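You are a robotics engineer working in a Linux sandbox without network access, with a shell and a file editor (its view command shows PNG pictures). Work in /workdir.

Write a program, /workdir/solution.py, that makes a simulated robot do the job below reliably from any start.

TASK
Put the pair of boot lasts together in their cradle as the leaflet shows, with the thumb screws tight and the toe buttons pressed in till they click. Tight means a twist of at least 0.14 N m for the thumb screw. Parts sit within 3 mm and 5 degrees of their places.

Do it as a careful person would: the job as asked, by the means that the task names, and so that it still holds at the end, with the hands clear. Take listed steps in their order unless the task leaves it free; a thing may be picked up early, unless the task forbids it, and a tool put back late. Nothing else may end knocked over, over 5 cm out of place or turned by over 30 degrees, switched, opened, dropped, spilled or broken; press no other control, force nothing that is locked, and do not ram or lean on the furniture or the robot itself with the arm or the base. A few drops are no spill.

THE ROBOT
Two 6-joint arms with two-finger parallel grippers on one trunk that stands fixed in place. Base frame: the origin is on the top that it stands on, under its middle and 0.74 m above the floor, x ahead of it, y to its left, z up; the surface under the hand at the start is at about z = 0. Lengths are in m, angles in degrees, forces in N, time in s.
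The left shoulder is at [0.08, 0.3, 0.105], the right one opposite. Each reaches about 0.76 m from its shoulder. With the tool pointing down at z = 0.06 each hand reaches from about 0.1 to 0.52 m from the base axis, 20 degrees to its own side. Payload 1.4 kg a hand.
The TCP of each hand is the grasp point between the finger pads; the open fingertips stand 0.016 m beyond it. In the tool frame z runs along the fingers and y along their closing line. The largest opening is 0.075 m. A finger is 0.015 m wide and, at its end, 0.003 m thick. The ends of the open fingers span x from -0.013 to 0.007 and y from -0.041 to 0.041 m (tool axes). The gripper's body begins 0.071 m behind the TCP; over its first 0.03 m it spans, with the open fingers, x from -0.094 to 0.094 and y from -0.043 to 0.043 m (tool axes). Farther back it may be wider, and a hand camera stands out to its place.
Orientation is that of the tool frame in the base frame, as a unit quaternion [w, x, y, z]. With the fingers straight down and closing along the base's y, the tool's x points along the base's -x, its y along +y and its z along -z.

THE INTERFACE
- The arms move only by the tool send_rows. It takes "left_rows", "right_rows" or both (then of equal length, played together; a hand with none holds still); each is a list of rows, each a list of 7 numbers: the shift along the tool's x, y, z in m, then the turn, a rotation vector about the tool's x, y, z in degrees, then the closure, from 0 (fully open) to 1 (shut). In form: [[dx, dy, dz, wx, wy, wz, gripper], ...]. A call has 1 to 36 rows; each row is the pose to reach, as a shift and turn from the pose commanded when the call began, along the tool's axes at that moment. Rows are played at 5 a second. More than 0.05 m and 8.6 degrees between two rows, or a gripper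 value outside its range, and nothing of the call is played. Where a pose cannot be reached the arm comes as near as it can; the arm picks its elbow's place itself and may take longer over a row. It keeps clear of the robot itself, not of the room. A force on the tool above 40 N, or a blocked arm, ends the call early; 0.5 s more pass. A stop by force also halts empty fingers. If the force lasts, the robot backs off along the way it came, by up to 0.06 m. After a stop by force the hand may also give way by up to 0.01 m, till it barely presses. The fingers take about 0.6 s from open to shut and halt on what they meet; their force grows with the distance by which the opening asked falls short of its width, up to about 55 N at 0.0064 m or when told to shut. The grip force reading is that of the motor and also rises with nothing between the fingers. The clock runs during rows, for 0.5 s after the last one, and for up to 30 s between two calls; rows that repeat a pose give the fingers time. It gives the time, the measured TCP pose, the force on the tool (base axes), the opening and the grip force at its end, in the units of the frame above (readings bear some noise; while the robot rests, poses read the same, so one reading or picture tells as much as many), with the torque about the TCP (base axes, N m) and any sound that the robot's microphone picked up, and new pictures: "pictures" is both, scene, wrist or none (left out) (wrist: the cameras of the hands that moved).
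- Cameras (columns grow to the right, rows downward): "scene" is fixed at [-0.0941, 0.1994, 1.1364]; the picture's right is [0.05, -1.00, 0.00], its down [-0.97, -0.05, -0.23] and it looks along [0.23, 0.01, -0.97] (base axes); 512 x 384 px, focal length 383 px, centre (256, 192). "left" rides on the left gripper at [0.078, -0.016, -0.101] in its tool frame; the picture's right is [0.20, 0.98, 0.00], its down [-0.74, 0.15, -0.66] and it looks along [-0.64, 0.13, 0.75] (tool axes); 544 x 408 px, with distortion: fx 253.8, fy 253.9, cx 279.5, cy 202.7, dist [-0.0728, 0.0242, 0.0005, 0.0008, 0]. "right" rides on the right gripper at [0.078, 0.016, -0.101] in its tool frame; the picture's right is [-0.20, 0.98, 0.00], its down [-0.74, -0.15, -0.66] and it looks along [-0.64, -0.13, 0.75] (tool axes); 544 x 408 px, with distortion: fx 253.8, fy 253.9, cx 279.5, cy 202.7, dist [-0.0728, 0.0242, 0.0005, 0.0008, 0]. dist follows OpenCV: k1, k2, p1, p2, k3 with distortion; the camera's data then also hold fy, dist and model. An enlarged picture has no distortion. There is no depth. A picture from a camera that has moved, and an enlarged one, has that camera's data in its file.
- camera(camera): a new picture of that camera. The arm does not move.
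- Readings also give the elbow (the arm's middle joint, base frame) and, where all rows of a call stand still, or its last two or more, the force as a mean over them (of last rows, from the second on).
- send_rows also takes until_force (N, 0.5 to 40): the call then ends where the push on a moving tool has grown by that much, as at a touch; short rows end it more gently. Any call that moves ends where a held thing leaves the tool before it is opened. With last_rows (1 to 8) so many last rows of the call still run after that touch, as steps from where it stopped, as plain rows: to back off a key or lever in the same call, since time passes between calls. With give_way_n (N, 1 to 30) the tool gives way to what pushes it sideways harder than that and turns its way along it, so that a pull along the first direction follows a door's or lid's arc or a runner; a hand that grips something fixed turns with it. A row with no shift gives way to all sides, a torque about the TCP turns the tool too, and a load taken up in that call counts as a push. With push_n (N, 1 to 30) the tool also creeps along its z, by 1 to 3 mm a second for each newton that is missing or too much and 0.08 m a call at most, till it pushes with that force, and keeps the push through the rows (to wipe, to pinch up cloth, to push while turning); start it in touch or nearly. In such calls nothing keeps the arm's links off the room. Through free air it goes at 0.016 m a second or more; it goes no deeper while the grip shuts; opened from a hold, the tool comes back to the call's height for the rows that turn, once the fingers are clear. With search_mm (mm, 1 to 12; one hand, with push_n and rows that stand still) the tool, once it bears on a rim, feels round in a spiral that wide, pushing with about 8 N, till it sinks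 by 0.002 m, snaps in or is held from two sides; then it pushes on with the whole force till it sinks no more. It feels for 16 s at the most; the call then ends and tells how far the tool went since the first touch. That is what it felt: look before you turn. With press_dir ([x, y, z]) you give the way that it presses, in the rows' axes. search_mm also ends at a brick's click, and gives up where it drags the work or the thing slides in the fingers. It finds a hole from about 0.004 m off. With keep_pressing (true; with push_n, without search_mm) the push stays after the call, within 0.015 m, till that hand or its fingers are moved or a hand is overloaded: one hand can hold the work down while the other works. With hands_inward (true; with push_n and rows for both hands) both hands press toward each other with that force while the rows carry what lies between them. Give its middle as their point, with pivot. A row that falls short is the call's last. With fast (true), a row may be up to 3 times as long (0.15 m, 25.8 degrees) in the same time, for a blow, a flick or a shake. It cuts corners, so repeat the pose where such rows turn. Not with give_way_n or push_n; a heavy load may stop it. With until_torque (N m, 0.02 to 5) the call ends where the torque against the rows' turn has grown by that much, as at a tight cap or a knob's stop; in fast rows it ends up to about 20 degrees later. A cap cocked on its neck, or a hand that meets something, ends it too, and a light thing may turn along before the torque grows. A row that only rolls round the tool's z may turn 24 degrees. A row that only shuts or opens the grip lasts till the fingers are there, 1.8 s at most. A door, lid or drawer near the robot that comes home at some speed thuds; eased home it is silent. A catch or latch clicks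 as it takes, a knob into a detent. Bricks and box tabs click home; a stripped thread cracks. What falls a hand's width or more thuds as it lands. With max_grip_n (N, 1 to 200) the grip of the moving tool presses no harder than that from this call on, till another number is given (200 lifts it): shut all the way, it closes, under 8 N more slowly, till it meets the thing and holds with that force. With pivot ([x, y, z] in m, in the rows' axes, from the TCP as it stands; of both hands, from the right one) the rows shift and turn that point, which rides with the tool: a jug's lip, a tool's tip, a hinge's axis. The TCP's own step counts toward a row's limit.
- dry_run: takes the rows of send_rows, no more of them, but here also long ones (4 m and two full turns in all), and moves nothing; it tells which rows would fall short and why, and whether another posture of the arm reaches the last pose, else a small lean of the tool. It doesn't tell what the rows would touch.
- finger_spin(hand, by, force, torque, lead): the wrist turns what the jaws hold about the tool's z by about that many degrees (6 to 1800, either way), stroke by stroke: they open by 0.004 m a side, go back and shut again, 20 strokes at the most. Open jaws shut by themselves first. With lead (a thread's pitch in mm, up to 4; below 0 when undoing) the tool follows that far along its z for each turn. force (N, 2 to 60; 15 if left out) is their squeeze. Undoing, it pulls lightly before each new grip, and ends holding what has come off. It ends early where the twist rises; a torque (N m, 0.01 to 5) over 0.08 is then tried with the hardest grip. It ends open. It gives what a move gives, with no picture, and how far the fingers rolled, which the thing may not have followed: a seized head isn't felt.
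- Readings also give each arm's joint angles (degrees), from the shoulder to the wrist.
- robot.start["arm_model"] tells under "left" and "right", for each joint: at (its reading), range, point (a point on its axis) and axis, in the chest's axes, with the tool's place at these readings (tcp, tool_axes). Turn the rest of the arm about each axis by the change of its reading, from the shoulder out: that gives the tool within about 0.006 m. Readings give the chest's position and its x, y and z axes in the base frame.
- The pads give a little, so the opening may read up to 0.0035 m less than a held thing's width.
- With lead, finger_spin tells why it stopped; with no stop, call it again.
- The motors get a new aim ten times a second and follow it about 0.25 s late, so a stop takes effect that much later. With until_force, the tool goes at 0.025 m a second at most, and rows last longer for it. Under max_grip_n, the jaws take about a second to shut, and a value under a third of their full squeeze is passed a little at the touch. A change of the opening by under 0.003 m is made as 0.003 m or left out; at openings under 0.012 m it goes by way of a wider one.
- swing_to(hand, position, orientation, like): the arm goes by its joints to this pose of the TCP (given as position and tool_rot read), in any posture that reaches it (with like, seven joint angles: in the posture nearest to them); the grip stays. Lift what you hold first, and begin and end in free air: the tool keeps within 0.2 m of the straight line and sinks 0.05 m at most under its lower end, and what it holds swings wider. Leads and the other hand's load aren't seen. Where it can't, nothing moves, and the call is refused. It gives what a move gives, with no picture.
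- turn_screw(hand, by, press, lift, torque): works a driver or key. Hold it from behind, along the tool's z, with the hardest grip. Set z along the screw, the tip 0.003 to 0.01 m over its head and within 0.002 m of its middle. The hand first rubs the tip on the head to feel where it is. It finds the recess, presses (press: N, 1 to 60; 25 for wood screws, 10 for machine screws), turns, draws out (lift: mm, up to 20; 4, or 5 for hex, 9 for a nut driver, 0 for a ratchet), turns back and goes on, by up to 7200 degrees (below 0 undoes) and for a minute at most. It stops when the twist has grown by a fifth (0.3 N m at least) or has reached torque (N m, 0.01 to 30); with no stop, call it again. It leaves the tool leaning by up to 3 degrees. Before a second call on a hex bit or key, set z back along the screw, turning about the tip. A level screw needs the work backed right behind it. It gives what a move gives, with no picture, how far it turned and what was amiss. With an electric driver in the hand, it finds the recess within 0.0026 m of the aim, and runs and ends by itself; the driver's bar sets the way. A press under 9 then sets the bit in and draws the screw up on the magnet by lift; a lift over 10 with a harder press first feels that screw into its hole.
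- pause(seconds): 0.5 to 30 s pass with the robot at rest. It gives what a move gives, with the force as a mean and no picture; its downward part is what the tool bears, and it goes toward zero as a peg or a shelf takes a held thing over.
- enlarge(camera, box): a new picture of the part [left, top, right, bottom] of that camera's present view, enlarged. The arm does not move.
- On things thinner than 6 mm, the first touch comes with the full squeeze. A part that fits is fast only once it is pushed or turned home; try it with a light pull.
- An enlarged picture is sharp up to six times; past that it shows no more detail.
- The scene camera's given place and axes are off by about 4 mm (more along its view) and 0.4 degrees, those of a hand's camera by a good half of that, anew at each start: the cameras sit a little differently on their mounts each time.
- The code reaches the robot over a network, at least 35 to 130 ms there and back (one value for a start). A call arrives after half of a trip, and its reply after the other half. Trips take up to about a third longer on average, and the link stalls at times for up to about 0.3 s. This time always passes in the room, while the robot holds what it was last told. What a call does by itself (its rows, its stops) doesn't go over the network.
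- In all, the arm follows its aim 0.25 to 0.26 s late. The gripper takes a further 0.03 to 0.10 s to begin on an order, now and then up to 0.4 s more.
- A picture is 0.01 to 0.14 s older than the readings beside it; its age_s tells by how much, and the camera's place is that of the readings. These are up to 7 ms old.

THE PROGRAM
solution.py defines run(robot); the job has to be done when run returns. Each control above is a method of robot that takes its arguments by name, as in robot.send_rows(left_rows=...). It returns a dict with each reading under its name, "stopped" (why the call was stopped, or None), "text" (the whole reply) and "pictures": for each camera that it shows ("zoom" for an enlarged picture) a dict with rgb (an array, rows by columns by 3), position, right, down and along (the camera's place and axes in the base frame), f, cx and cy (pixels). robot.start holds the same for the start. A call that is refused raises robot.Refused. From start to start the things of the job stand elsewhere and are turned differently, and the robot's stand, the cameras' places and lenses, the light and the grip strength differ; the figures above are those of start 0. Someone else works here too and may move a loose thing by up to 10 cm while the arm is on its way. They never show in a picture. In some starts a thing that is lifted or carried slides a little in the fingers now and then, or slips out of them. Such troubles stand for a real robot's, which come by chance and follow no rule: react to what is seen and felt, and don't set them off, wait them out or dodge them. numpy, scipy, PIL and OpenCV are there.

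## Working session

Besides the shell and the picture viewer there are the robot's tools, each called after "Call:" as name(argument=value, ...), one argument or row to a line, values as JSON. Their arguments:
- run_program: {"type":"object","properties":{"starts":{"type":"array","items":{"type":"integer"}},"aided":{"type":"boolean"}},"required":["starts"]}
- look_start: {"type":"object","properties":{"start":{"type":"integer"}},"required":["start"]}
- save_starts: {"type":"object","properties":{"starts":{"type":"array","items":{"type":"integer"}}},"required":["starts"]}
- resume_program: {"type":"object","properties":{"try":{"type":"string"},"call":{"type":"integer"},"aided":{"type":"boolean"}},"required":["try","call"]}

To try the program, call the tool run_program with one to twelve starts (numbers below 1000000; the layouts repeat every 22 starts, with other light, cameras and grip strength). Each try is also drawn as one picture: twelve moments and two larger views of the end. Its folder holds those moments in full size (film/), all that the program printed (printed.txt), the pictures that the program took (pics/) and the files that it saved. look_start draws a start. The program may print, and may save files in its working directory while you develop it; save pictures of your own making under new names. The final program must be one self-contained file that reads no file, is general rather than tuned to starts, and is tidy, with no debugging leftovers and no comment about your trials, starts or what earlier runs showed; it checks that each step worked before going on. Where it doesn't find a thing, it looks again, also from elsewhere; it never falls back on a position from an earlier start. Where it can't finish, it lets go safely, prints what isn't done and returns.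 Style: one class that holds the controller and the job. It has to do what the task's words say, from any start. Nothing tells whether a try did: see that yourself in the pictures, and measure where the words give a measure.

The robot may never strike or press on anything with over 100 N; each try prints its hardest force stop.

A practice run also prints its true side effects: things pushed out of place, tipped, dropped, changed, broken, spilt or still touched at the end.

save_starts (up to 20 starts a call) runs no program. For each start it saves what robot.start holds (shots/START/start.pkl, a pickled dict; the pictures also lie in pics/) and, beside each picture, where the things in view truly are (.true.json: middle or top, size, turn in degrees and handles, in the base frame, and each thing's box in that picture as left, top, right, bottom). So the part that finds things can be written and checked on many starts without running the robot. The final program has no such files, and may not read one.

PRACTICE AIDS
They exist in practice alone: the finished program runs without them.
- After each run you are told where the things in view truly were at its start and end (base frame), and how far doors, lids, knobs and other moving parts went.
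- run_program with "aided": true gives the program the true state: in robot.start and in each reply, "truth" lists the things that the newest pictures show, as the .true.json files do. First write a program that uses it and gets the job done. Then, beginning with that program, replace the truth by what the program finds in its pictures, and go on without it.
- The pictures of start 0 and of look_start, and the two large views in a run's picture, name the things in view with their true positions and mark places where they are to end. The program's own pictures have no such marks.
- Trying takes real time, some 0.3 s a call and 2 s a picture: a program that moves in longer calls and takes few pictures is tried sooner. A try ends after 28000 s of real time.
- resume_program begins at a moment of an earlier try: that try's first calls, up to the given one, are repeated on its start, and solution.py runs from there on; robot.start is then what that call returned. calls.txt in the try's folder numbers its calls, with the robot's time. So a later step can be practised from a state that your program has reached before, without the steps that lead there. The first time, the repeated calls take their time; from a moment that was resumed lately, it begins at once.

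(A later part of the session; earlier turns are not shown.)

```bash
cd /workdir; ls; wc -l src/*.py; ls dev; ls runs | tail -5; cat dev/mk.sh; cat dev/x8.py; cat dev/rec.py
```

```text
__pycache__
dev
kin_test.py
pics
runs
shots
solution.py
src
start0
tmp
tools_montage.py
   177 src/a_kin.py
   260 src/b_shapes.py
   285 src/c_vision.py
    87 src/c_wgrasp.py
   235 src/d_state.py
   232 src/e_motion.py
   375 src/f_search.py
   117 src/g_plan.py
   328 src/h_handle.py
   156 src/i_job.py
  2252 total
base.py
cal1.pkl
cal1.py
cal2.py
cal3.pkl
cal3.py
data.py
e.py
e1.py
e2.py
e3.py
e4.py
e5.py
e6.py
e7.py
ed.py
fit1.pkl
fit1.py
kin.py
l.sh
lay.py
lib.py
mk.sh
mock.py
rec.py
shapes.py
show.py
t.py
t10.py
t11.py
t12.py
t2.py
t3.py
t4.py
t5.py
t6.py
t7.py
t8.py
t9.py
tm.py
tm2.py
v.py
vis0.py
x1.py
x2.py
x3.py
x4.py
x5.py
x6.py
x7.py
x8.py
023_start1
023_start18
023_start2
023_start3
024_start3
#!/bin/bash
cd /workdir; cat src/[a-w]_*.py dev/rec.py dev/$1 > solution.py; python3 -m py_compile solution.py
def go(R):
    J=LastAssembler(R);attach(J,R)
    complete=J.complete
    def c(p):complete(p);snap(J,R,p.name)
    J.complete=c
    J.work()


import pickle, time
np.set_printoptions(precision=3,suppress=True,linewidth=170)
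class Rec:
    "logs all calls"
    def __init__(s,robot):
        s.r=robot;s.start=robot.start;s.Refused=robot.Refused;s.log=[];s.tag='';s.truth={};s.lines=[];s.base=0;s.time=0;s.add('start',{},robot.start)
    def add(s,n,kw,r):
        for th in r.get('truth') or []:
            key=[k for k,t in s.truth.items() if t['name']==th['name'] and (np.linalg.norm(np.subtract(t['centre'],th['centre']))<.01 or th['name'] not in('thumb screw','steel thimble','leaflet','black tread block'))]
            s.truth[key[0] if key else len(s.truth)]=th
        e=dict(r);e['call']=n;e['kw']=kw;e['tag']=s.tag;e.pop('arm_model',None)
        e['pictures']={k:{**p,'rgb':cv2.imencode('.png',p['rgb'])[1]} for k,p in (r.get('pictures') or {}).items()}
        s.log.append(e);s.time=r.get('time',s.time)
    def dry_run(s,**kw):
        r=s.r.dry_run(**kw);s.log.append({'call':'dry_run','kw':{},'pictures':{},'text':r['text']});return r
    def __getattr__(s,n):
        def f(**kw):
            r=getattr(s.r,n)(**kw);s.add(n,kw,r)
            if r.get('stopped') or 'out of reach' in r['text']:print('STOP',len(s.log)-1,s.tag,r.get('stopped'),[l[:150] for l in r['text'].split('\n') if 'reach' in l][:1])
            return r
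        return f
    def save(s): pickle.dump((s.log,list(s.truth.values())),open('log.pkl','wb'));open('lines.txt','w').write('\n'.join(s.lines)+'\n')
def run(robot):
    R=Rec(robot)
    try: go(R)
    finally: R.save()
def fmt(a):
    if isinstance(a,np.ndarray):return '['+' '.join('%.1f'%x if abs(a).max()>1.5 else '%.2f'%x if abs(a).max()>.03 else '%.4f'%x for x in a.ravel())+']'
    if isinstance(a,(float,np.floating)):return '%.3g'%a
    if isinstance(a,(tuple,list)):return '('+' '.join(map(fmt,a))+')'
    return str(a)
def attach(J,R,quiet=()):
    def log(*a):
        line='%d %s'%(len(R.log)-1+R.base,' '.join(map(fmt,a)));R.lines.append(line)
    J.log=log;J.robot=R
    def absorb(view,thing,fit):
        R.log[-1].setdefault('fits',[]).append((thing.name,project(view,apply(fit.place,fit.points)).astype(np.float16),fit.matched.astype(np.float16)))
        LastAssembler.absorb(J,view,thing,fit)
    J.absorb=absorb
def snap(J,R,name):
    lg=J.__dict__.pop('log',None);ab=J.__dict__.pop('absorb');J.robot=None;v,u=J.views,J.unmapped;J.views=J.unmapped=[]
    pickle.dump({k:v for k,v in J.__dict__.items() if not callable(v)},open('J_%d.pkl'%(len(R.log)-1+R.base),'wb'));J.robot=R;J.log=lg;J.absorb=ab;J.views,J.unmapped=v,u;lg('snap',name,'t',round(R.time))
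def restore(R,path):
    J=LastAssembler(R);fresh=J.parts;J.__dict__.update(pickle.load(open(path,'rb')));R.base=int(path.split('_')[-1][:-4]);J.views=[];J.unmapped=[]
    for p,f in zip(J.parts,fresh):p.shape,p.holds=f.shape,f.holds;p.__dict__.setdefault('last_seen',None)
    for a in J.arms:a.__dict__.setdefault('barred',[])
    attach(J,R);return J
```

```bash
cd /workdir; cat src/h_handle.py src/i_job.py
```

```text
    # ------------------------------------------------------------------------------- taking and leaving

    def inspect(self, arm, part, others=(), marks=np.zeros((0, 3))):
        """Measure a part closely, together with other things and marks near it; false if it doesn't show."""
        def enlarged():
            points = np.r_[apply(self.world_pose(part), part.shape.sparse), marks]
            close = self.zoom(view, points) if part.kind in PROFILES else None
            return close is not None and part.name in self.track(close, [part, *others])

        view = self.observe(arm)
        seen = part.pose is not None and (enlarged() or part.name in view.seen)
        if not seen and part.pose is not None:
            fit = self.measure(view, part, 3 if part.holder else 7, 7)
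            seen = self.convincing(view, part, fit) and fit.share > 0.5
            if seen:
                self.loosen(part, 5, 1 if part.holder and part.kind == 'button' else 7)
                self.absorb(view, part, fit)
                enlarged()
        return seen and part.pose is not None

    def miss(self, arm, goal, points):
        """How far points given in the tool frame are from where the goal puts them; height counts for less."""
        return norm((apply(self.tool(arm), points) - apply(goal, points)) * [1, 1, 0.6]).max()

    def settle(self, arm, goal, points, tolerance, tries=3):
        """Steer to a pose, and again till the readings tell that the points have got there."""
        for _ in range(tries):
            if self.miss(arm, goal, points) > tolerance and not self.steer(arm, goal):
                return False
        return True

    def reach(self, arm, goal):
        """Travel to a tool pose, leaning the tool where the arm needs that."""
        return self.travel(arm, self.postures(arm, self.leaned(arm, goal[None])[0]))

    def withdraw(self, arm, back=0.0, up=0.0):
        """Move the tool back along its fingers or straight up by so many millimetres."""
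        goal = shift(0, 0, up * MM) @ self.tool(arm) @ shift(0, 0, -back * MM)
        return self.steer(arm, self.leaned(arm, goal[None]), 0.07, 0.4)

    def shun(self, arm, tool):
        """Keep later plans away from a tool pose that has failed."""
        arm.barred += [q for q in self.postures(arm, tool[None]) if np.isfinite(q).all()]

    def lose(self, part):
        """Give up what was known of a part's place, except where to begin the search."""
        if part.pose is not None:
            part.last_seen = self.world_pose(part)[:3, 3]
        if part.holder:
            part.holder.held = None
        part.pose, part.holder, part.seated, part.done, self.views = None, None, False, False, []

    def approach(self, arm, part, grasp, hold):
        """Bring the fingers by sight to a grasp on a part; false if they can't or the part isn't where it was."""
        thought = part.pose
        self.set_opening(arm, min(arm.opening, hold.opening * MM))
        if not self.reach(arm, part.pose @ grasp @ shift(0, 0, -hold.back * MM)):
            self.shun(arm, thought @ grasp)
            return False
        self.set_opening(arm, hold.opening * MM)
        if not part.seated:
            self.loosen(part, (1.5, 1.5, 0.2), (0.1, 0.1, 2))
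        seen = self.inspect(arm, part)
        if not seen and part.pose is not None and self.withdraw(arm, up=LIFT):
            seen = self.inspect(arm, part)
            self.withdraw(arm, up=-LIFT * seen)
        if not seen:
            self.shun(arm, thought @ grasp)
            self.lose(part)
            return False
        if norm(apply(part.pose, part.shape.sparse) - apply(thought, part.shape.sparse)).max() > 0.008:
            return False
        if self.steer(arm, self.leaned(arm, (part.pose @ grasp @ shift(0, 0, -0.02))[None])):
            self.inspect(arm, part)
            tolerance = (1.5 if part.kind in BLOCKS else 0.9) * MM
            if part.pose is not None and self.settle(arm, part.pose @ grasp, np.array([[0, 0, 0.014]]), tolerance):
                return True
        self.shun(arm, thought @ grasp)
        self.withdraw(arm, hold.back)
        return False

    def pick(self, arm, part, grasp, hold):
        """Take a part and lift it; false if the fingers didn't get it."""
        if not self.approach(arm, part, grasp, hold):
            return False
        held = inverse(self.tool(arm)) @ part.pose
        self.set_opening(arm, 0.0)
        self.log('closed', part.name, arm.opening, to_twist(grasp @ held))
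        if arm.opening < (EMPTY if part.kind in BLOCKS else 0.6 * hold.width * MM):
            self.set_opening(arm, hold.opening * MM)
            self.withdraw(arm, hold.back)
            self.lose(part)
            return False
        if part.kind in PROFILES and hold.across:
            squared = from_twist(np.r_[0, 0, 0, np.cross([0, held[1, 2], 0], held[:3, 2])]) @ held
            self.put(part, pose(squared[:3, :3], held[:3, 3] * [1, 0, 1]), (1.2, 0.4, 1.2), (1, 2, 1), arm)
        else:
            self.put(part, held, 2, 2.5, arm)
        arm.held, arm.hold, part.seated = part, hold, False
        self.withdraw(arm, up=LIFT)
        return self.still_held(arm)

    def still_held(self, arm):
        """Whether the fingers still feel the part that they took; if not, it has to be found again."""
        if arm.held and arm.opening < EMPTY:
            self.log('slipped', arm.held.name, self.world_pose(arm.held)[:3, 3])
            self.lose(arm.held)
        return arm.held is not None

    def let_go(self, arm):
        """Ease off, open the fingers round the held part and draw them back."""
        part = arm.held
        place = self.world_pose(part)
        self.steer(arm, self.tool(arm), learn=0)
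        self.set_opening(arm, arm.hold.opening * MM)
        arm.held = None
        self.put(part, place, 1.5, 2)
        self.withdraw(arm, arm.hold.back)

    def carry(self, arm, goals, costs):
        """Carry the held part to the cheapest of some poses that can be reached; gives its index or None."""
        for _ in range(4):
            if not self.still_held(arm):
                break
            prices = costs(self.room(arm), inverse(arm.held.pose)[None])[:, 0]
            if not np.isfinite(prices.min(initial=np.inf)):
                break
            tool = goals[prices.argmin()] @ inverse(arm.held.pose)
            if self.reach(arm, tool):
                return prices.argmin()
            if self.still_held(arm):
                self.shun(arm, tool)
        return None

    def set_down(self, arm, part, places, dislikes):
        """Leave the held part on the table, at whichever of these places is best."""
        spins = spins_of(part, places, 7.5)
        poses, dislikes = spins.reshape(-1, 4, 4), np.repeat(dislikes, spins.shape[1])[:, None]
        chosen = self.carry(arm, shift(0, 0, LIFT * MM) @ poses,
                            lambda room, grasps: self.table_costs(arm, room, arm.hold, poses, grasps) + dislikes)
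        if chosen is None:
            return
        place = poses[chosen]
        self.loosen(part, 0.7, 1.5)
        self.inspect(arm, part)
        for height in (7, 0.5):
            if self.still_held(arm):
                self.steer(arm, shift(0, 0, height * MM) @ place @ inverse(part.pose), learn=0.6 * (height > 1))
        if self.still_held(arm):
            self.let_go(arm)
            level_place = shift(*part.pose[:2, 3], place[2, 3]) @ pose(place[:3, :3])
            self.put(part, level_place, (2, 2, 0.3), (0.2, 0.2, 3) if part.kind in BLOCKS else (1, 1, 8))
            if not self.inspect(arm, part):
                self.lose(part)

    # ------------------------------------------------------------------------------- fitting

    def beneath(self, part):
        """The cradle and the seated blocks of the last that a part belongs to."""
        return [self.cradle] + [other for other in self.parts if other.seated and other.side == part.side
                                and other.kind in BLOCKS and other is not part]

    def insert(self, arm, part):
        """Carry the held part to its seat, aim it by sight, lower it in and let go; false if it hasn't gone in."""
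        handling, attitudes = HANDLING[part.kind], attitudes_of(part)[0]

        def goal(offset):
            return self.seat(part) @ shift(*np.multiply(offset, MM)) @ attitudes[chosen] @ inverse(part.pose)

        chosen = self.carry(arm, self.seat(part) @ shift(*np.multiply(handling.approach[0], MM)) @ attitudes,
                            lambda room, grasps: self.seating_costs(arm, room, part, grasps))
        if chosen is None:
            return False
        bottom = part.shape.sparse[:, 2].min()
        foot = part.shape.sparse[part.shape.sparse[:, 2] < bottom + 0.005]
        mouth = circle(0, 0, bottom / MM + handling.depth, 14) * MM
        for attempt in range(6):
            self.loosen(part, 0.5, 1)
            for offset in handling.approach[1:] * (attempt == 0) + handling.approach[-1:] * 2:
                if self.still_held(arm):
                    seen = self.inspect(arm, part, self.beneath(part), apply(self.seat(part), mouth))
                if not self.still_held(arm):
                    return False
                self.log('aim', part.name, seen, round(self.miss(arm, goal(offset), apply(part.pose, foot)) / MM, 1))
                aside = (attempt > 1) * 1.2 * turn(Z, 100 * attempt)[:3, 0]
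                self.settle(arm, goal(offset + aside), apply(part.pose, foot), 0.7 * MM)
            if self.lower(arm, part, lambda offset: goal(offset + aside), feel=attempt > 0 and part.kind == 'button'):
                self.let_go(arm)
                return True
            if not self.still_held(arm):
                return False
            self.steer(arm, goal(handling.approach[-1]), learn=0)
        self.shun(arm, goal(handling.stages[-1]))
        self.steer(arm, self.leaned(arm, goal(handling.approach[0])[None]))
        return False

    def lower(self, arm, part, goal, feel):
        """Lower the held part stage by stage, feeling round for the hole if need be; false where it stays above."""
        def stuck():
            return (self.tool(arm)[2, 3] - goal(offset)[2, 3]) / MM + min(offset[2], 0) > HANDLING[part.kind].slack

        for offset in HANDLING[part.kind].stages:
            self.steer(arm, goal(offset), 0.025, 0)
            if feel and self.still_held(arm) and stuck():
                self.log('feel', (self.tool(arm)[2, 3] - goal(offset)[2, 3]) / MM + min(offset[2], 0))
                self.push_down(arm, 8, 5, search_mm=3)
                if self.still_held(arm):
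                    self.steer(arm, goal(offset), 0.025, 0)
            if not self.still_held(arm):
                return False
            self.log('stage', offset, to_twist(inverse(self.seat(part)) @ self.world_pose(part)) / np.r_[[MM] * 3, [DEGREE] * 3])
            if stuck():
                return False
        return True

    def push_down(self, arm, force, rows, **options):
        """Press straight down with a force, and ease off again."""
        reply = self.send(arm, np.stack([arm.command] * rows), push_n=force, press_dir=(-arm.command[2, :3]).tolist(),
                          **options)
        self.log('pushed', force, reply['text'].split('head pan')[-1].split('\n')[1:], self.tool(arm)[:3, 3] / MM, reply[arm.name + '_wrist_force'])
        self.resync(arm)
        return reply

    def lean_of(self, view, button):
        """The best fitting of the poses that a button can have in its socket: upright, or leaning on the rim."""
        seat = self.seat(button)
        leaning = turn(Z, np.arange(0, 360, 30)) @ shift(3.7 * MM, 0, 0) @ turn(Y, 43) @ shift(0, 0, 3.5 * MM)
        places = [seat, *seat @ leaning]
        view = self.zoom(view, apply(seat, 1.6 * button.shape.sparse)) or view
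        fits = [self.try_at(view, button, place, 0.7, 1.5 if place is seat else 4) for place in places]
        scores = [(fit.matched - 0.3).sum() / np.sqrt(fit.count) if fit else -9 for fit in fits]
        self.log('lean', np.array(scores))
        return places[np.argmax(scores + 0.5 * (np.arange(len(scores)) == 0))]

    def in_seat(self, part):
        off, block = inverse(self.seat(part)) @ part.pose, part.kind in BLOCKS
        return (norm(off[:2, 3]) < 3 * MM and off[2, 3] < (2.5 + 1.5 * HANDLING[part.kind].proud + (not block)) * MM
                and off[2, 2] > np.cos((2.5 if block else 12) * DEGREE))

    def check_seated(self, arm, part):
        """Look, if need be from a second place, whether a part that was let go lies in its seat."""
        released = part.pose
        for again in (False, True):
            if again and not self.withdraw(arm, up=LIFT):
                break
            if part.kind == 'button':
                self.put(part, self.seat(part), 1, 2)
                self.put(part, self.lean_of(self.photograph(arm), part), 1, 3)
            elif part.kind in PROFILES:
                self.put(part, self.seat(part) @ shift(0, 0, HANDLING[part.kind].proud * MM), (0.7, 0.7, 3), 2)
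            else:
                self.put(part, level(released, self.seat(part)[2, 3]), 1.5, 1.2)
            seen = self.inspect(arm, part, self.beneath(part))
            self.log('seated?', part.name, seen and to_twist(inverse(self.seat(part)) @ part.pose) / np.r_[[MM] * 3, [DEGREE] * 3])
            part.seated = seen and self.in_seat(part)
            if part.seated:
                break
        if not seen:
            self.lose(part)
        elif part.seated and part.kind in BLOCKS:
            self.put(part, level(part.pose, self.seat(part)[2, 3]), (0.7, 0.7, 0.2), (0.15, 0.15, 0.7))

    # ------------------------------------------------------------------------------- fastening

    def stances(self, part, spot, sweep, leans, hold):
        """Tool poses over a seated part that have it at a spot in the tool frame, and their costs for each arm.

        From each the hand has to be able to roll through the sweep.
        """
        headings, leans = grid(np.arange(0, 360, 10), leans).T
        grasps = turn(Z, headings) @ DOWN @ turn(Y, leans) @ shift(*np.negative(spot) * MM)
        tools = (pose(position=part.pose[:3, 3]) @ grasps)[:, None] @ turn(Z, sweep)
        return grasps, np.array([
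            self.stance_costs(arm, self.room(arm, without=part, parked=True), tools, hold, 0, 0).max(1)
            + np.abs(leans) / 10 + 0.7 * (arm is not self.busy) for arm in self.arms])

    def stand_over(self, part, spot, sweep, leans, opening):
        """Bring a hand to the best stance over a seated part; gives the arm, or None."""
        hold = Record(opening=opening, back=35)
        grasps, costs = self.stances(part, spot, sweep, leans, hold)
        if not np.isfinite(costs.min()):
            return None
        arm, best = np.unravel_index(costs.argmin(), costs.shape)
        arm = self.arms[arm]
        self.put(part, pose(position=part.pose[:3, 3]), (0.7, 0.7, 1), 1)
        self.employ(arm)
        self.log('over', part.name, arm.name, costs.min())
        return arm if part.seated and self.approach(arm, part, grasps[best], hold) else None

    def stands_proud(self, arm, part):
        """By how many millimetres a seated turned part is seen to stand above its final place; NaN if unseen."""
        self.put(part, self.seat(part) @ shift(0, 0, HANDLING[part.kind].proud / 2 * MM), (0.7, 0.7, 2), 1.5)
        if not self.inspect(arm, part, self.beneath(part)):
            return np.nan
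        self.log('proud', part.name, (part.pose[:3, 3] - self.seat(part)[:3, 3]) / MM)
        return (part.pose[2, 3] - self.seat(part)[2, 3]) / MM

    def tighten(self, screw):
        """Spin a screw down by its head; true if it twice stands the twist and its head is seen to be down."""
        arm = self.stand_over(screw, (0, 0, 12), np.arange(-60, 61, 30), [0], 30)
        if arm is None:
            return False
        tight = 0
        for _ in range(8):
            reply = self.note(self.robot.finger_spin(hand=arm.name, by=1800, force=15, torque=TWIST, lead=PITCH))
            self.log('spin', reply.get('fingers rolled'), reply.get('strokes'), reply['stopped'], self.tool(arm)[:3, 3] / MM)
            held_back = 'torque' in (reply['stopped'] or '')
            tight = held_back * (tight + 1)
            if tight == 2 or reply['stopped'] and not held_back:
                break
        arm.grip = 1 - min(1, arm.opening / FULL_OPENING)
        self.resync(arm)
        self.withdraw(arm, 25)
        return self.stands_proud(arm, screw) < 2 and tight == 2

    def press(self, button):
        """Press a button with the shut fingertips, harder each time, till it clicks."""
        arm = self.stand_over(button, (1.5, 0, 25), [0], (0, -8, 8, -16, 16), 0)
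        if arm is None:
            return False
        for force in PUSHES:
            clicked = 'click' in self.push_down(arm, force, 15)['text']
            if clicked:
                break
        self.withdraw(arm, 35)
        self.check_seated(arm, button)
        return clicked and button.seated

    # ------------------------------------------------------------------------------- the job

    def find(self, part):
        """Search for a missing part, first round where it was last seen."""
        distances = norm(PLACES[:, :2] - (self.cradle.pose[:3, 3] if part.last_seen is None else part.last_seen)[:2])
        self.unsearched = np.maximum(self.unsearched, ramp(distances, 0.2, 0.12) * (part.last_seen is not None))
        self.dismissed = []
        likely = ramp(distances, 0.65, 0.45) if part.last_seen is None else 0.02 + ramp(distances, 0.2, 0.1)
        self.search(likely, lambda: part.pose is not None)
        return part.pose is not None

    def look_round(self, part):
        """Look from close by at whatever seems to hem a part in."""
        spot = part.pose[:3, 3].copy()
        near = norm(CELLS[..., :2] - spot[:2]) < 0.13
        arm = min(self.arms, key=lambda arm: norm(shoulder(arm.side) - spot) + 0.1 * (arm is not self.busy))
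        self.employ(arm)
        self.scan(arm, layers(ROOM_LEVELS)[:, near].reshape(-1, 3), lambda: 0.02 + ~self.clear[:, near].ravel(), 4,
                  around=spot)

    def next_move(self, part, aside):
        """Plan a move. If none is good, look closer, and then allow for the map making small things too tall."""
        self.clutter, self.daring = None, 0.0
        move = self.plan(part, aside)
        if move is None or move.cost > 14:
            self.look_round(part)
            for self.daring in (0.0, 0.012, 0.026):
                self.clutter = None
                move = self.plan(part, aside) if part.pose is not None else None
                if move:
                    break
        if move and (move.arm is not self.busy or move.arm.sightings < 2):
            self.employ(move.arm)
            move = self.plan(part, aside) if part.pose is not None else None
        return move

    def advance(self, part, aside):
        """Make one move with a part: to its seat if that can be done, else to a better place on the table."""
        move = self.next_move(part, aside)
        self.log('move', part.name, move and (move.arm.name, round(move.cost, 1), move.place is None, move.hold.opening, self.daring))
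        if move is None:
            return False
        arm = move.arm
        self.employ(arm)
        source = part.pose
        if source is None or not self.pick(arm, part, move.grasp, move.hold):
            return True
        self.inspect(arm, part)
        self.log('in hand', to_twist(move.grasp @ part.pose) / np.r_[[MM] * 3, [DEGREE] * 3])
        if move.place is not None:
            self.set_down(arm, part, move.place[None], [0])
        elif self.insert(arm, part):
            self.check_seated(arm, part)
        self.put_away(arm, source)
        return True

    def put_away(self, arm, source=None):
        """Set down whatever a hand still holds: on clear table, or else where it was taken from."""
        for _ in range(2):
            if self.still_held(arm):
                places, cramped = self.spare_places(arm.held)
                self.set_down(arm, arm.held, places[:200], cramped[:200])
            if self.still_held(arm):
                arm.barred = []
        if self.still_held(arm) and source is not None:
            self.set_down(arm, arm.held, source[None], [0])

    def in_the_way(self, part):
        local = apply(inverse(self.cradle.pose) @ part.pose, part.shape.points)
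        return part.kind in PROFILES and not part.seated and np.all(np.abs(local[:, :2]) < PLATE * MM + 0.005, 1).any()

    def bring(self, part, there, aside=False):
        """Move a part till it is there, finding it again whenever it is lost."""
        for _ in range(8):
            if part.holder or part.pose is None and not self.find(part):
                return False
            if there():
                return True
            if not self.advance(part, aside):
                break
        return part.pose is not None and not part.holder and there()

    def complete(self, part):
        """Seat a part, after clearing the cradle for it, and fasten it if it is a screw or a button."""
        for _ in range(3):
            for arm in self.arms:
                arm.barred = []
                self.put_away(arm)
            if any(arm.held for arm in self.arms):
                return
            for other in self.parts if part.kind in BLOCKS else []:
                if other.pose is not None and self.in_the_way(other):
                    self.bring(other, lambda: not self.in_the_way(other), aside=True)
            for _ in range(3):
                if not part.done and self.bring(part, lambda: part.seated):
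                    part.done = {'screw': self.tighten, 'button': self.press}.get(part.kind, bool)(part)
                if not part.seated:
                    break
            if part.done or part.pose is None:
                return

    def begin(self):
        """Raise the arms and look the table over; false if there is no cradle."""
        for arm in self.arms:
            self.wake(arm)
        if not self.find_cradle():
            return False
        self.search(ramp(np.abs(PLACES[:, 1] - self.cradle.pose[1, 3]), 0.65, 0.45),
                    lambda: not self.missing(COLOURS), 1)
        return True

    def review(self):
        """Look the work over once more; what has left its place counts as not done."""
        marks = np.concatenate([apply(self.seat(part), part.shape.sparse[:12]) for part in self.parts])
        self.scan(self.busy, marks, lambda: np.ones(len(marks)), 2)
        for part in self.parts:
            if part.seated and not self.in_seat(part):
                part.seated = part.done = False

    def assemble(self):
        """Go through the leaflet's steps; a part waits till the blocks under it are in."""
        for index, part in enumerate(self.parts):
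            under = [other for other in self.parts[:index] if other.side == part.side and other.kind in BLOCKS]
            if not part.done and all(other.done for other in under):
                try:
                    self.complete(part)
                except self.robot.Refused:
                    self.resync(self.busy)
                self.log('DONE' if part.done else 'FAILED', part.name)

    def finish(self):
        """Let go of anything that is still held, as low as it will go, and take the hands clear."""
        for arm in self.arms:
            self.put_away(arm)
            if self.still_held(arm):
                height = apply(self.world_pose(arm.held), arm.held.shape.points)[:, 2].min()
                self.steer(arm, shift(0, 0, -height) @ self.tool(arm), learn=0, until_force=6)
                self.let_go(arm)
        for arm in self.arms:
            self.park(arm)

    def work(self):
        if self.begin():
            for _ in range(2):
                if not all(part.done for part in self.parts):
                    self.assemble()
                    self.review()
        self.finish()
        undone = [f'{part.name} ({"not fastened" if part.seated else "not in place"})'
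                  for part in self.parts if not part.done]
        print('Not done: ' + ', '.join(undone) if undone else 'Both lasts are assembled in the cradle.')


def run(robot):
    LastAssembler(robot).work()
```

```bash
cd /workdir; cat src/c_wgrasp.py src/d_state.py
```

```text
# ------------------------------------------------------------------------------------------ grasps and fits

# For each kind of part, in millimetres. 'by' and 'toward' name a thing and a distance from the heel: these give the
# seat its place and its heading. 'approach' leads, in the seat's frame, to where the part is aimed, and 'stages'
# lead on to where it is let go; there it may stay 'slack' too high. 'depth' is how far it goes in, 'proud' how
# far it stands out till it is fastened, 'height' where it lies on the table and 'back' where the hand is clear of it.
HANDLING = {
    'fore': Record(by=('cradle', 220), toward=('cradle', 126), approach=((-1.5, 0, 45), (-1.5, 0, 11)),
                   stages=((-1.5, 0, 3), (1.5, 0, -2)), slack=2.5, depth=7, proud=0, height=0, back=55),
    'heel': Record(by=('fore', 126), toward=('cradle', 20), approach=((0, 0, 78), (0, 0, 53)),
                   stages=((0, 0, 43), (0, 0, 28), (0, 0, 11), (0, 0, -2)), slack=2.5, depth=49, proud=0, height=0,
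                   back=75),
    'instep': Record(by=('fore', 153), toward=('heel', SCREW_HOLE), approach=((12, 0, 58), (6, 0, 17), (1, 0, 15)),
                     stages=((-1, 0, 13), (-0.5, 0, 5), (0, 0, -2)), slack=2.5, depth=10, proud=0, height=0, back=55),
    'screw': Record(by=('instep', SCREW_HOLE), toward=('instep', 0), approach=((0, 0, 80), (0, 0, 57)),
                    stages=((0, 0, 47), (0, 0, 36), (0, 0, 24)), slack=2.5, depth=53, proud=5, height=11.5, back=45),
    'thimble': Record(by=('heel', BORE), toward=('heel', 0), approach=((0, 0, 60), (0, 0, 38)),
                      stages=((0, 0, 28), (0, 0, 19), (0, 0, 10)), slack=2.5, depth=34, proud=0, height=38, back=45),
    'button': Record(by=('fore', SOCKET), toward=('fore', 0), approach=((0, 0, 40), (0, 0, 13)),
                     stages=((0, 0, -1.5),), slack=4, depth=7, proud=0, height=7, back=45)}

# Ways to hold a part: its width between the fingers and their opening, in millimetres. For a turned part also the
# height on its axis where they close, and by how many degrees they are turned from across it to along it.
# Only the first way seats a part; the others fetch it from awkward places.
HOLDS = {'fore': ((26, 42), (26, 35)), 'heel': ((54, 75), (54, 68)), 'instep': ((54, 72), (54, 66)),
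         'screw': ((22, 34, 0, 0), (22, 27.5, 0, 0), (6, 14, -16, 0), (6, 14, -28, 0)),
         'thimble': ((21, 33, 0, 0), (21, 26.5, 0, 0)),
         'button': ((14, 24, 2, 0), (14, 19.5, 0, 0), (19, 27, -3.5, 90), (19, 27, -3.5, -90))}
LIFT = 45

# Where the blocks are pinched (distance from the heel, height), and where on the pads a turned part is held
# (tool x and z); each with how much it is disliked.
PINCHES = {'fore': ((117, 19, 0), (117, 27, 0.6), (117, 34, 1.5)), 'heel': ((70, 48, 0), (70, 62, 0.7), (70, 78, 1.5)),
           'instep': ((112, 66, 0), (112, 71, 0.4), (112, 78, 1.2))}
PAD_SPOTS = ((0, 7, 0), (0, 10, 0.3), (1, 12, 0.8), (1.5, 14, 1.5))


def block_grasps(part):
    """Across a block's flanks or its tenon, and as a last resort by its dowel."""
    def place(along, across, height):
        return shift(*np.subtract((along, across * part.side, height), ORIGINS[part.kind]) * MM)

    for along, height, dislike in PINCHES[part.kind]:
        middle = np.mean([flank(along, side, height - 8)[0, 1] for side in (1, -1)]) * (part.kind != 'fore')
        for heading, tilt, roll in grid((0, 180), np.arange(-60, 46, 7.5), [0] if part.kind == 'fore' else (0, -11, 11)):
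            yield (place(along, middle, height) @ turn(Z, heading) @ turn(X, roll) @ DOWN @ turn(Y, tilt)
                   @ shift(0, 0, -8 * MM), dislike + (tilt / 30) ** 2 + (roll / 7) ** 2)
    for heading, tilt in grid(np.arange(0, 360, 15), (-15, 0, 15)) if part.kind == 'fore' else []:
        yield place(*DOWEL, DECK + 5) @ turn(Z, heading) @ DOWN @ turn(Y, tilt) @ shift(-1.5 * MM, 0, -12.5 * MM), 6


def hold_of(part, width, opening, height=0, twist=0):
    """A way to hold a part, with the tool poses in its frame that keep the open hand clear, and their dislikes."""
    found = block_grasps(part) if part.kind in BLOCKS else [
        (shift(0, 0, height * MM) @ turn(X, twist) @ DOWN @ turn(Y, tilt) @ shift(-x * MM, 0, -z * MM), dislike)
        for tilt in np.arange(-180, 180, 7.5) for x, z, dislike in PAD_SPOTS]
    grasps, dislikes = map(np.array, zip(*found))
    spheres = hand_spheres(0, opening * MM)
    centres = apply(grasps[:, None] @ shift(0, 0, np.arange(0, -0.05, -0.01)), spheres[:, :3])
    gaps = cKDTree(part.shape.points).query(centres)[0] - spheres[:, 3]
    clear = (gaps - 0.06 * norm(spheres[:, :3] - [0, 0, 0.016]).clip(0, 0.05)).min((1, 2)) > 0
    return Record(width=width, opening=opening, back=HANDLING[part.kind].back, across=twist == 0,
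                  grasps=grasps[clear], dislikes=dislikes[clear])


def spins_of(part, places, step):
    """For each place of a part the poses that it can't be told from, beginning with one whose y is level."""
    if part.kind in BLOCKS:
        return places[:, None]
    first = np.degrees(np.arctan2(places[:, 2, 1], places[:, 2, 0]))
    return places[:, None] @ turn(Z, first[:, None] + np.arange(0, 360, step))


def attitudes_of(part):
    """How a part may be turned as it goes into its seat, and how much each way is disliked; a button may lean."""
    spins, leans = grid([0] if part.kind in BLOCKS else np.arange(0, 360, 15),
                        (0, -7.5, 7.5) if part.kind == 'button' else [0]).T
    tip = shift(0, 0, part.shape.points[:, 2].min())
    return tip @ turn(Z, spins) @ turn(Y, leans) @ inverse(tip), np.abs(leans) / 6


def blindness(part, grasps):
    """How badly the hand's camera would show where a held screw's tip is."""
    sideways = np.degrees(np.arccos(unit(apply(grasps, camera_mount(1)[None, :3, 3])[:, 0])[:, 2]))
    return 4 * (part.kind == 'screw') * (ramp(sideways, 27, 12) + ramp(sideways, 65, 90))


# ------------------------------------------------------------------------------------------------- the robot's job

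COLOURS = {'cradle': 'brown', 'heel': 'green', 'fore': 'green', 'instep': 'green', 'screw': 'brass',
           'thimble': 'steel', 'button': None}

# Small parts: the tint that gives one away, if not its own colour, and that patch's area; how far the origin lies
# above the patch; the tilts at which the part can rest, with the patch's height. Lengths are in millimetres.
CLUES = {'screw': (None, 330), 'thimble': ('hollow', 65), 'button': (None, 200)}
PATCH_SHIFTS = {'screw': 0, 'thimble': -4, 'button': 2}
RESTS = {'screw': ((82, 11), (180, 6), (0, 62)), 'thimble': ((0, 42),), 'button': ((90, 7), (180, 8), (0, 11))}

# The twist that a screw is given (N m), its thread's pitch (mm) and the forces tried on a button (N).
TWIST, PITCH, PUSHES = 0.25, 1.0, (14, 22, 30)
EMPTY = 0.003
LEAFLET_SLOPE = 1.46
SAFE_HEIGHT = 0.11
PARKED = {'left': np.array([0., -10, 60, 70, 90, 0]), 'right': np.array([20., -10, 60, 70, 90, 0])}

# What is unknown of an arm, with standard deviations: for each joint its offset, its give under one N m, its play
# and a part that drifts as the arm moves; then the twists by which its foot and its camera's seat are off.
OFFSET, GIVE, PLAY, DRIFT, FOOT, SEAT = (slice(6 * i, 6 * i + 6) for i in range(6))
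DRIFT_SIZE = np.array([0.12, 0.06, 0.07, 0.1, 0.12, 0.12])
ARM_DOUBT = np.r_[1, 1, 1, 2.5, 2.5, 3, 0.01, 0.1, 0.1, 0.6, 0.6, 0.01, [0.08] * 6, DRIFT_SIZE,
                  np.sqrt(np.diag(spread((1, 1, 2.5), (0.4, 0.6, 0.01)))), np.sqrt(np.diag(spread(2, 0.25)))]
USUAL_ERRORS = np.where(np.arange(36) == PLAY.start, -0.12, 0)

# By how many degrees a joint's command has to lead before the joint slips.
STICKING = 0.3

# How many degrees an arm keeps from postures in which it has failed.
SHUNNED = 8

# How far the hand goes, roughly, for one degree of each joint.
JOINT_LEVERS = np.array([0.4, 0.4, 0.35, 0.25, 0.2, 0.13]) * DEGREE


class LastAssembler:
    """Drives the two arms and puts the lasts together."""

    def __init__(self, robot):
        self.robot = robot
        self.random = np.random.default_rng(0)
        self.doubt = np.zeros((0, 0))
        self.scene = Record(name='scene', errors=np.zeros(6), sightings=0,
                            slot=self.new_slot(np.diag(spread(8, 0.4))))
        self.arms = [Record(name=name, side=side, errors=USUAL_ERRORS.copy(), slot=self.new_slot(ARM_DOUBT ** 2),
                            q=None, sense=np.zeros(6), command=None, sag=np.zeros(6), grip=0.0, opening=FULL_OPENING,
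                            held=None, hold=None, barred=[], sightings=0) for name, side in SIDES.items()]
        self.busy = self.arms[0]
        self.cradle = self.new_thing('cradle', 'cradle', 0)
        self.parts = [self.new_thing(f'{name} {kind}', kind, side) for kind in ORIGINS for name, side in SIDES.items()]
        for part in self.parts:
            part.holds = [hold_of(part, *sizes) for sizes in HOLDS[part.kind]]
        for source in self.arms + [self.scene]:
            source.table, source.samples = np.array([0.06, -0.18, 4.9]), []
        self.stand = stand_points()
        self.clear = np.zeros((len(ROOM_LEVELS), *CELLS.shape[:2]), bool)
        self.no_leaflet = np.zeros(CELLS.shape[1], bool)
        self.wall, self.far, self.clutter, self.daring = 0.41, 0.4, None, 0.0
        self.views, self.unmapped, self.dismissed = [], [], []
        self.unsearched = np.ones(len(PLACES))
        self.note(robot.start)

    def new_slot(self, variances):
        """Room in the filter for some more unknowns."""
        size = len(self.doubt)
        self.doubt = np.diag(np.r_[np.diag(self.doubt), variances])
        return np.arange(size, len(self.doubt))

    def new_thing(self, name, kind, side):
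        return Record(name=name, kind=kind, side=side, pose=None, last_seen=None, holder=None, seated=False, done=False,
                      shape=cradle_shape() if kind == 'cradle' else part_shape(kind, side),
                      colour=COLOURS[kind] or ('red' if side > 0 else 'blue'), slot=self.new_slot(np.ones(6)))

    # ------------------------------------------------------------------------------- what is where

    def known(self):
        return [thing for thing in [self.cradle] + self.parts if thing.pose is not None]

    def world_pose(self, thing):
        return thing.pose if thing.holder is None else self.tool(thing.holder) @ thing.pose

    def misreading(self, arm, q, sense):
        """By how much the joints truly stand off their readings."""
        errors = arm.errors
        return errors[OFFSET] + errors[GIVE] * weight_torques(arm.side, q) + errors[PLAY] * sense + errors[DRIFT]

    def true_posture(self, arm):
        return arm.q + self.misreading(arm, arm.q, arm.sense)

    def foot(self, arm):
        return shift(*shoulder(arm.side)) @ from_twist(arm.errors[FOOT]) @ shift(*-shoulder(arm.side))

    def tool(self, arm, postures=None):
        """Where the tool truly is, now or in the given true postures."""
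        return tool_pose(arm.side, self.true_posture(arm) if postures is None else postures, self.foot(arm))

    def postures(self, arm, tools):
        return posture(arm.side, inverse(self.foot(arm)) @ tools)

    def mount(self, arm):
        return camera_mount(arm.side) @ from_twist(arm.errors[SEAT])

    def note(self, reply):
        """Take in the readings of a reply; the drifting errors are forgotten as the arms move."""
        for arm in self.arms:
            q = np.delete(np.array(reply[f'{arm.name}_joint angles'], float), 2)
            arm.opening = max(0.0, reply[f'{arm.name}_opening'])
            if arm.q is not None and np.abs(q - arm.q).max() > 0.05:
                moved = q - arm.q
                arm.sense = np.clip(arm.sense + 5 * moved, -1, 1)
                kept = np.exp(-0.1 - norm(moved) / 30 - np.abs(moved) / 15)
                slot = arm.slot[DRIFT]
                arm.errors[DRIFT] *= kept
                self.doubt[slot] *= kept[:, None]
                self.doubt[:, slot] *= kept
                self.doubt[slot, slot] += (1 - kept ** 2) * DRIFT_SIZE ** 2
            arm.q = q
        return reply

    def put(self, thing, place, lengths, angles, holder=None):
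        """Start a thing's estimate anew; its doubts are in millimetres and degrees along its parent's axes."""
        thing.pose, thing.holder = place, holder
        self.doubt[thing.slot] = 0
        self.doubt[:, thing.slot] = 0
        self.loosen(thing, lengths, angles)

    def loosen(self, thing, lengths, angles):
        axes = twist_map(pose(thing.pose[:3, :3].T))
        axes[5] *= 0.001 if thing.kind in PROFILES else 1
        self.doubt[np.ix_(thing.slot, thing.slot)] += axes @ spread(lengths, angles) @ axes.T

    def view_of(self, source, picture):
        view = make_view(picture)
        view.source, view.gripper = source, np.zeros((0, 3, 3))
        if source is not self.scene:
            view.q = posture(source.side, view.reported @ inverse(camera_mount(source.side)))
            view.q = view.q if np.abs(view.q - source.q).max() < 0.6 else source.q
            view.sense, source.q = source.sense, view.q
            view.gripper = apply(inverse(self.mount(source)), gripper_triangles(source.opening))
        view.camera = self.camera_of(view)[0]
        view.open = cv2.erode(255 - silhouette(view, view.gripper), np.ones((7, 7)))
        return view

    def camera_of(self, view):
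        """Where the camera truly was, and how the filter's unknowns twist it in its own frame."""
        source, effect = view.source, np.zeros((6, len(self.doubt)))
        effect[:, source.slot[-6:]] = np.eye(6)
        if source is self.scene:
            return view.reported @ from_twist(source.errors), effect
        frames = links(source.side, view.q + self.misreading(source, view.q, view.sense), self.foot(source))
        camera = frames[-1] @ self.mount(source)
        points, axes = joint_lines(source.side, frames)
        joints = twist_map(inverse(camera)) @ np.c_[np.cross(points, axes), axes].T * DEGREE
        for block, factor in ((OFFSET, 1), (GIVE, weight_torques(source.side, view.q)), (PLAY, view.sense), (DRIFT, 1)):
            effect[:, source.slot[block]] = joints * factor
        effect[:, source.slot[FOOT]] = twist_map(inverse(camera) @ self.foot(source) @ shift(*shoulder(source.side)))
        return camera, effect

    def aim_doubt(self, view):
        """By how many degrees the camera may have pointed elsewhere."""
        view.camera, effect = self.camera_of(view)
        return np.sqrt(np.trace(effect[3:] @ self.doubt @ effect[3:].T)) / DEGREE

    def expect(self, view, thing):
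        """A thing's place in the camera's frame, and how the filter's unknowns twist it."""
        camera, effect = self.camera_of(view)
        if thing.holder is view.source:
            place = inverse(self.mount(thing.holder)) @ thing.pose
            effect[:, thing.holder.slot[:-6]] = 0
        else:
            place = inverse(camera) @ self.world_pose(thing)
        effect[:, thing.slot] = -twist_map(place)
        return place, -effect

    def blockers(self, view, thing, place):
        """Triangles, in the camera's frame, of whatever may stand between the camera and a thing."""
        toward, extent = place[:3, 3], norm(thing.shape.sparse).max()
        triangles = [view.gripper]
        for other in self.known():
            if other is not thing and other is not self.cradle:
                there = inverse(view.camera) @ self.world_pose(other)
                nearest = toward * np.clip(there[:3, 3] @ toward / (toward @ toward), 0, 1)
                if norm(there[:3, 3] - nearest) < extent + norm(other.shape.sparse).max():
                    triangles.append(apply(there, other.shape.triangles))
        return np.concatenate(triangles)

    def absorb(self, view, thing, fit):
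        """Kalman update from a fitted outline, iterated because the first corrections are large."""
        own = twist_map(fit.place)
        pixel = norm(fit.place[:3, 3]) / view.focal
        blur = 0.3 * pixel / np.sqrt(np.var(fit.points, 0).sum())
        flaws = own @ spread(0.1 + 0.1 * pixel / MM, 0.06 + blur / DEGREE * np.array(
            [1, 1, 1e3 if thing.kind in PROFILES else 0.5])) @ own.T
        if thing.kind == 'button':
            top = twist_map(fit.place @ shift(0, 0, 4.5 * MM))
            flaws += top @ spread(0, 10) @ top.T
        scaling = 0.3 * blur if thing.kind == 'cradle' else blur + 0.05 * (thing.kind in PROFILES)
        flaws[:3, :3] += np.outer(fit.place[:3, 3], fit.place[:3, 3]) * scaling ** 2
        softening = np.linalg.inv(np.eye(6) + fit.information @ flaws)
        information, pull = softening @ fit.information, softening @ fit.pull
        done = np.zeros(len(self.doubt))
        for _ in range(3):
            place, effect = self.expect(view, thing)
            cross = self.doubt @ effect.T
            gain = cross @ np.linalg.inv(np.eye(6) + information @ effect @ cross)
            step = gain @ (information @ (to_twist(fit.place @ inverse(place)) + effect @ done) + pull) - done
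            done += step
            for source in self.arms + [self.scene]:
                source.errors += step[source.slot]
            for other in self.known():
                other.pose = other.pose @ from_twist(step[other.slot])
            if np.abs(step).max() < 0.2:
                break
        self.doubt -= gain @ information @ cross.T
        self.doubt = (self.doubt + self.doubt.T) / 2
        view.camera = self.camera_of(view)[0]

    def measure(self, view, thing, lengths=0.5, angles=0.4):
        """Fit a thing in a view, allowing that much beyond the filter's doubt; None if too little of it shows."""
        place, effect = self.expect(view, thing)
        if not in_picture(view, project(view, apply(place, thing.shape.sparse))).any():
            return None
        own = twist_map(place)
        doubt = 1.5 * effect @ self.doubt @ effect.T + own @ spread(lengths, angles) @ own.T
        return fit_edges(view, thing, place, doubt, self.blockers(view, thing, place))

    def try_at(self, view, thing, place, lengths, angles):
        """Fit a thing's shape near a supposed place in the room, whatever is known of the thing itself."""
        camera, effect = self.camera_of(view)
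        local, own = inverse(camera) @ place, twist_map(inverse(camera) @ pose(position=place[:3, 3]))
        doubt = effect @ self.doubt @ effect.T + own @ spread(lengths, angles) @ own.T
        return fit_edges(view, thing, local, doubt, self.blockers(view, thing, local))
```

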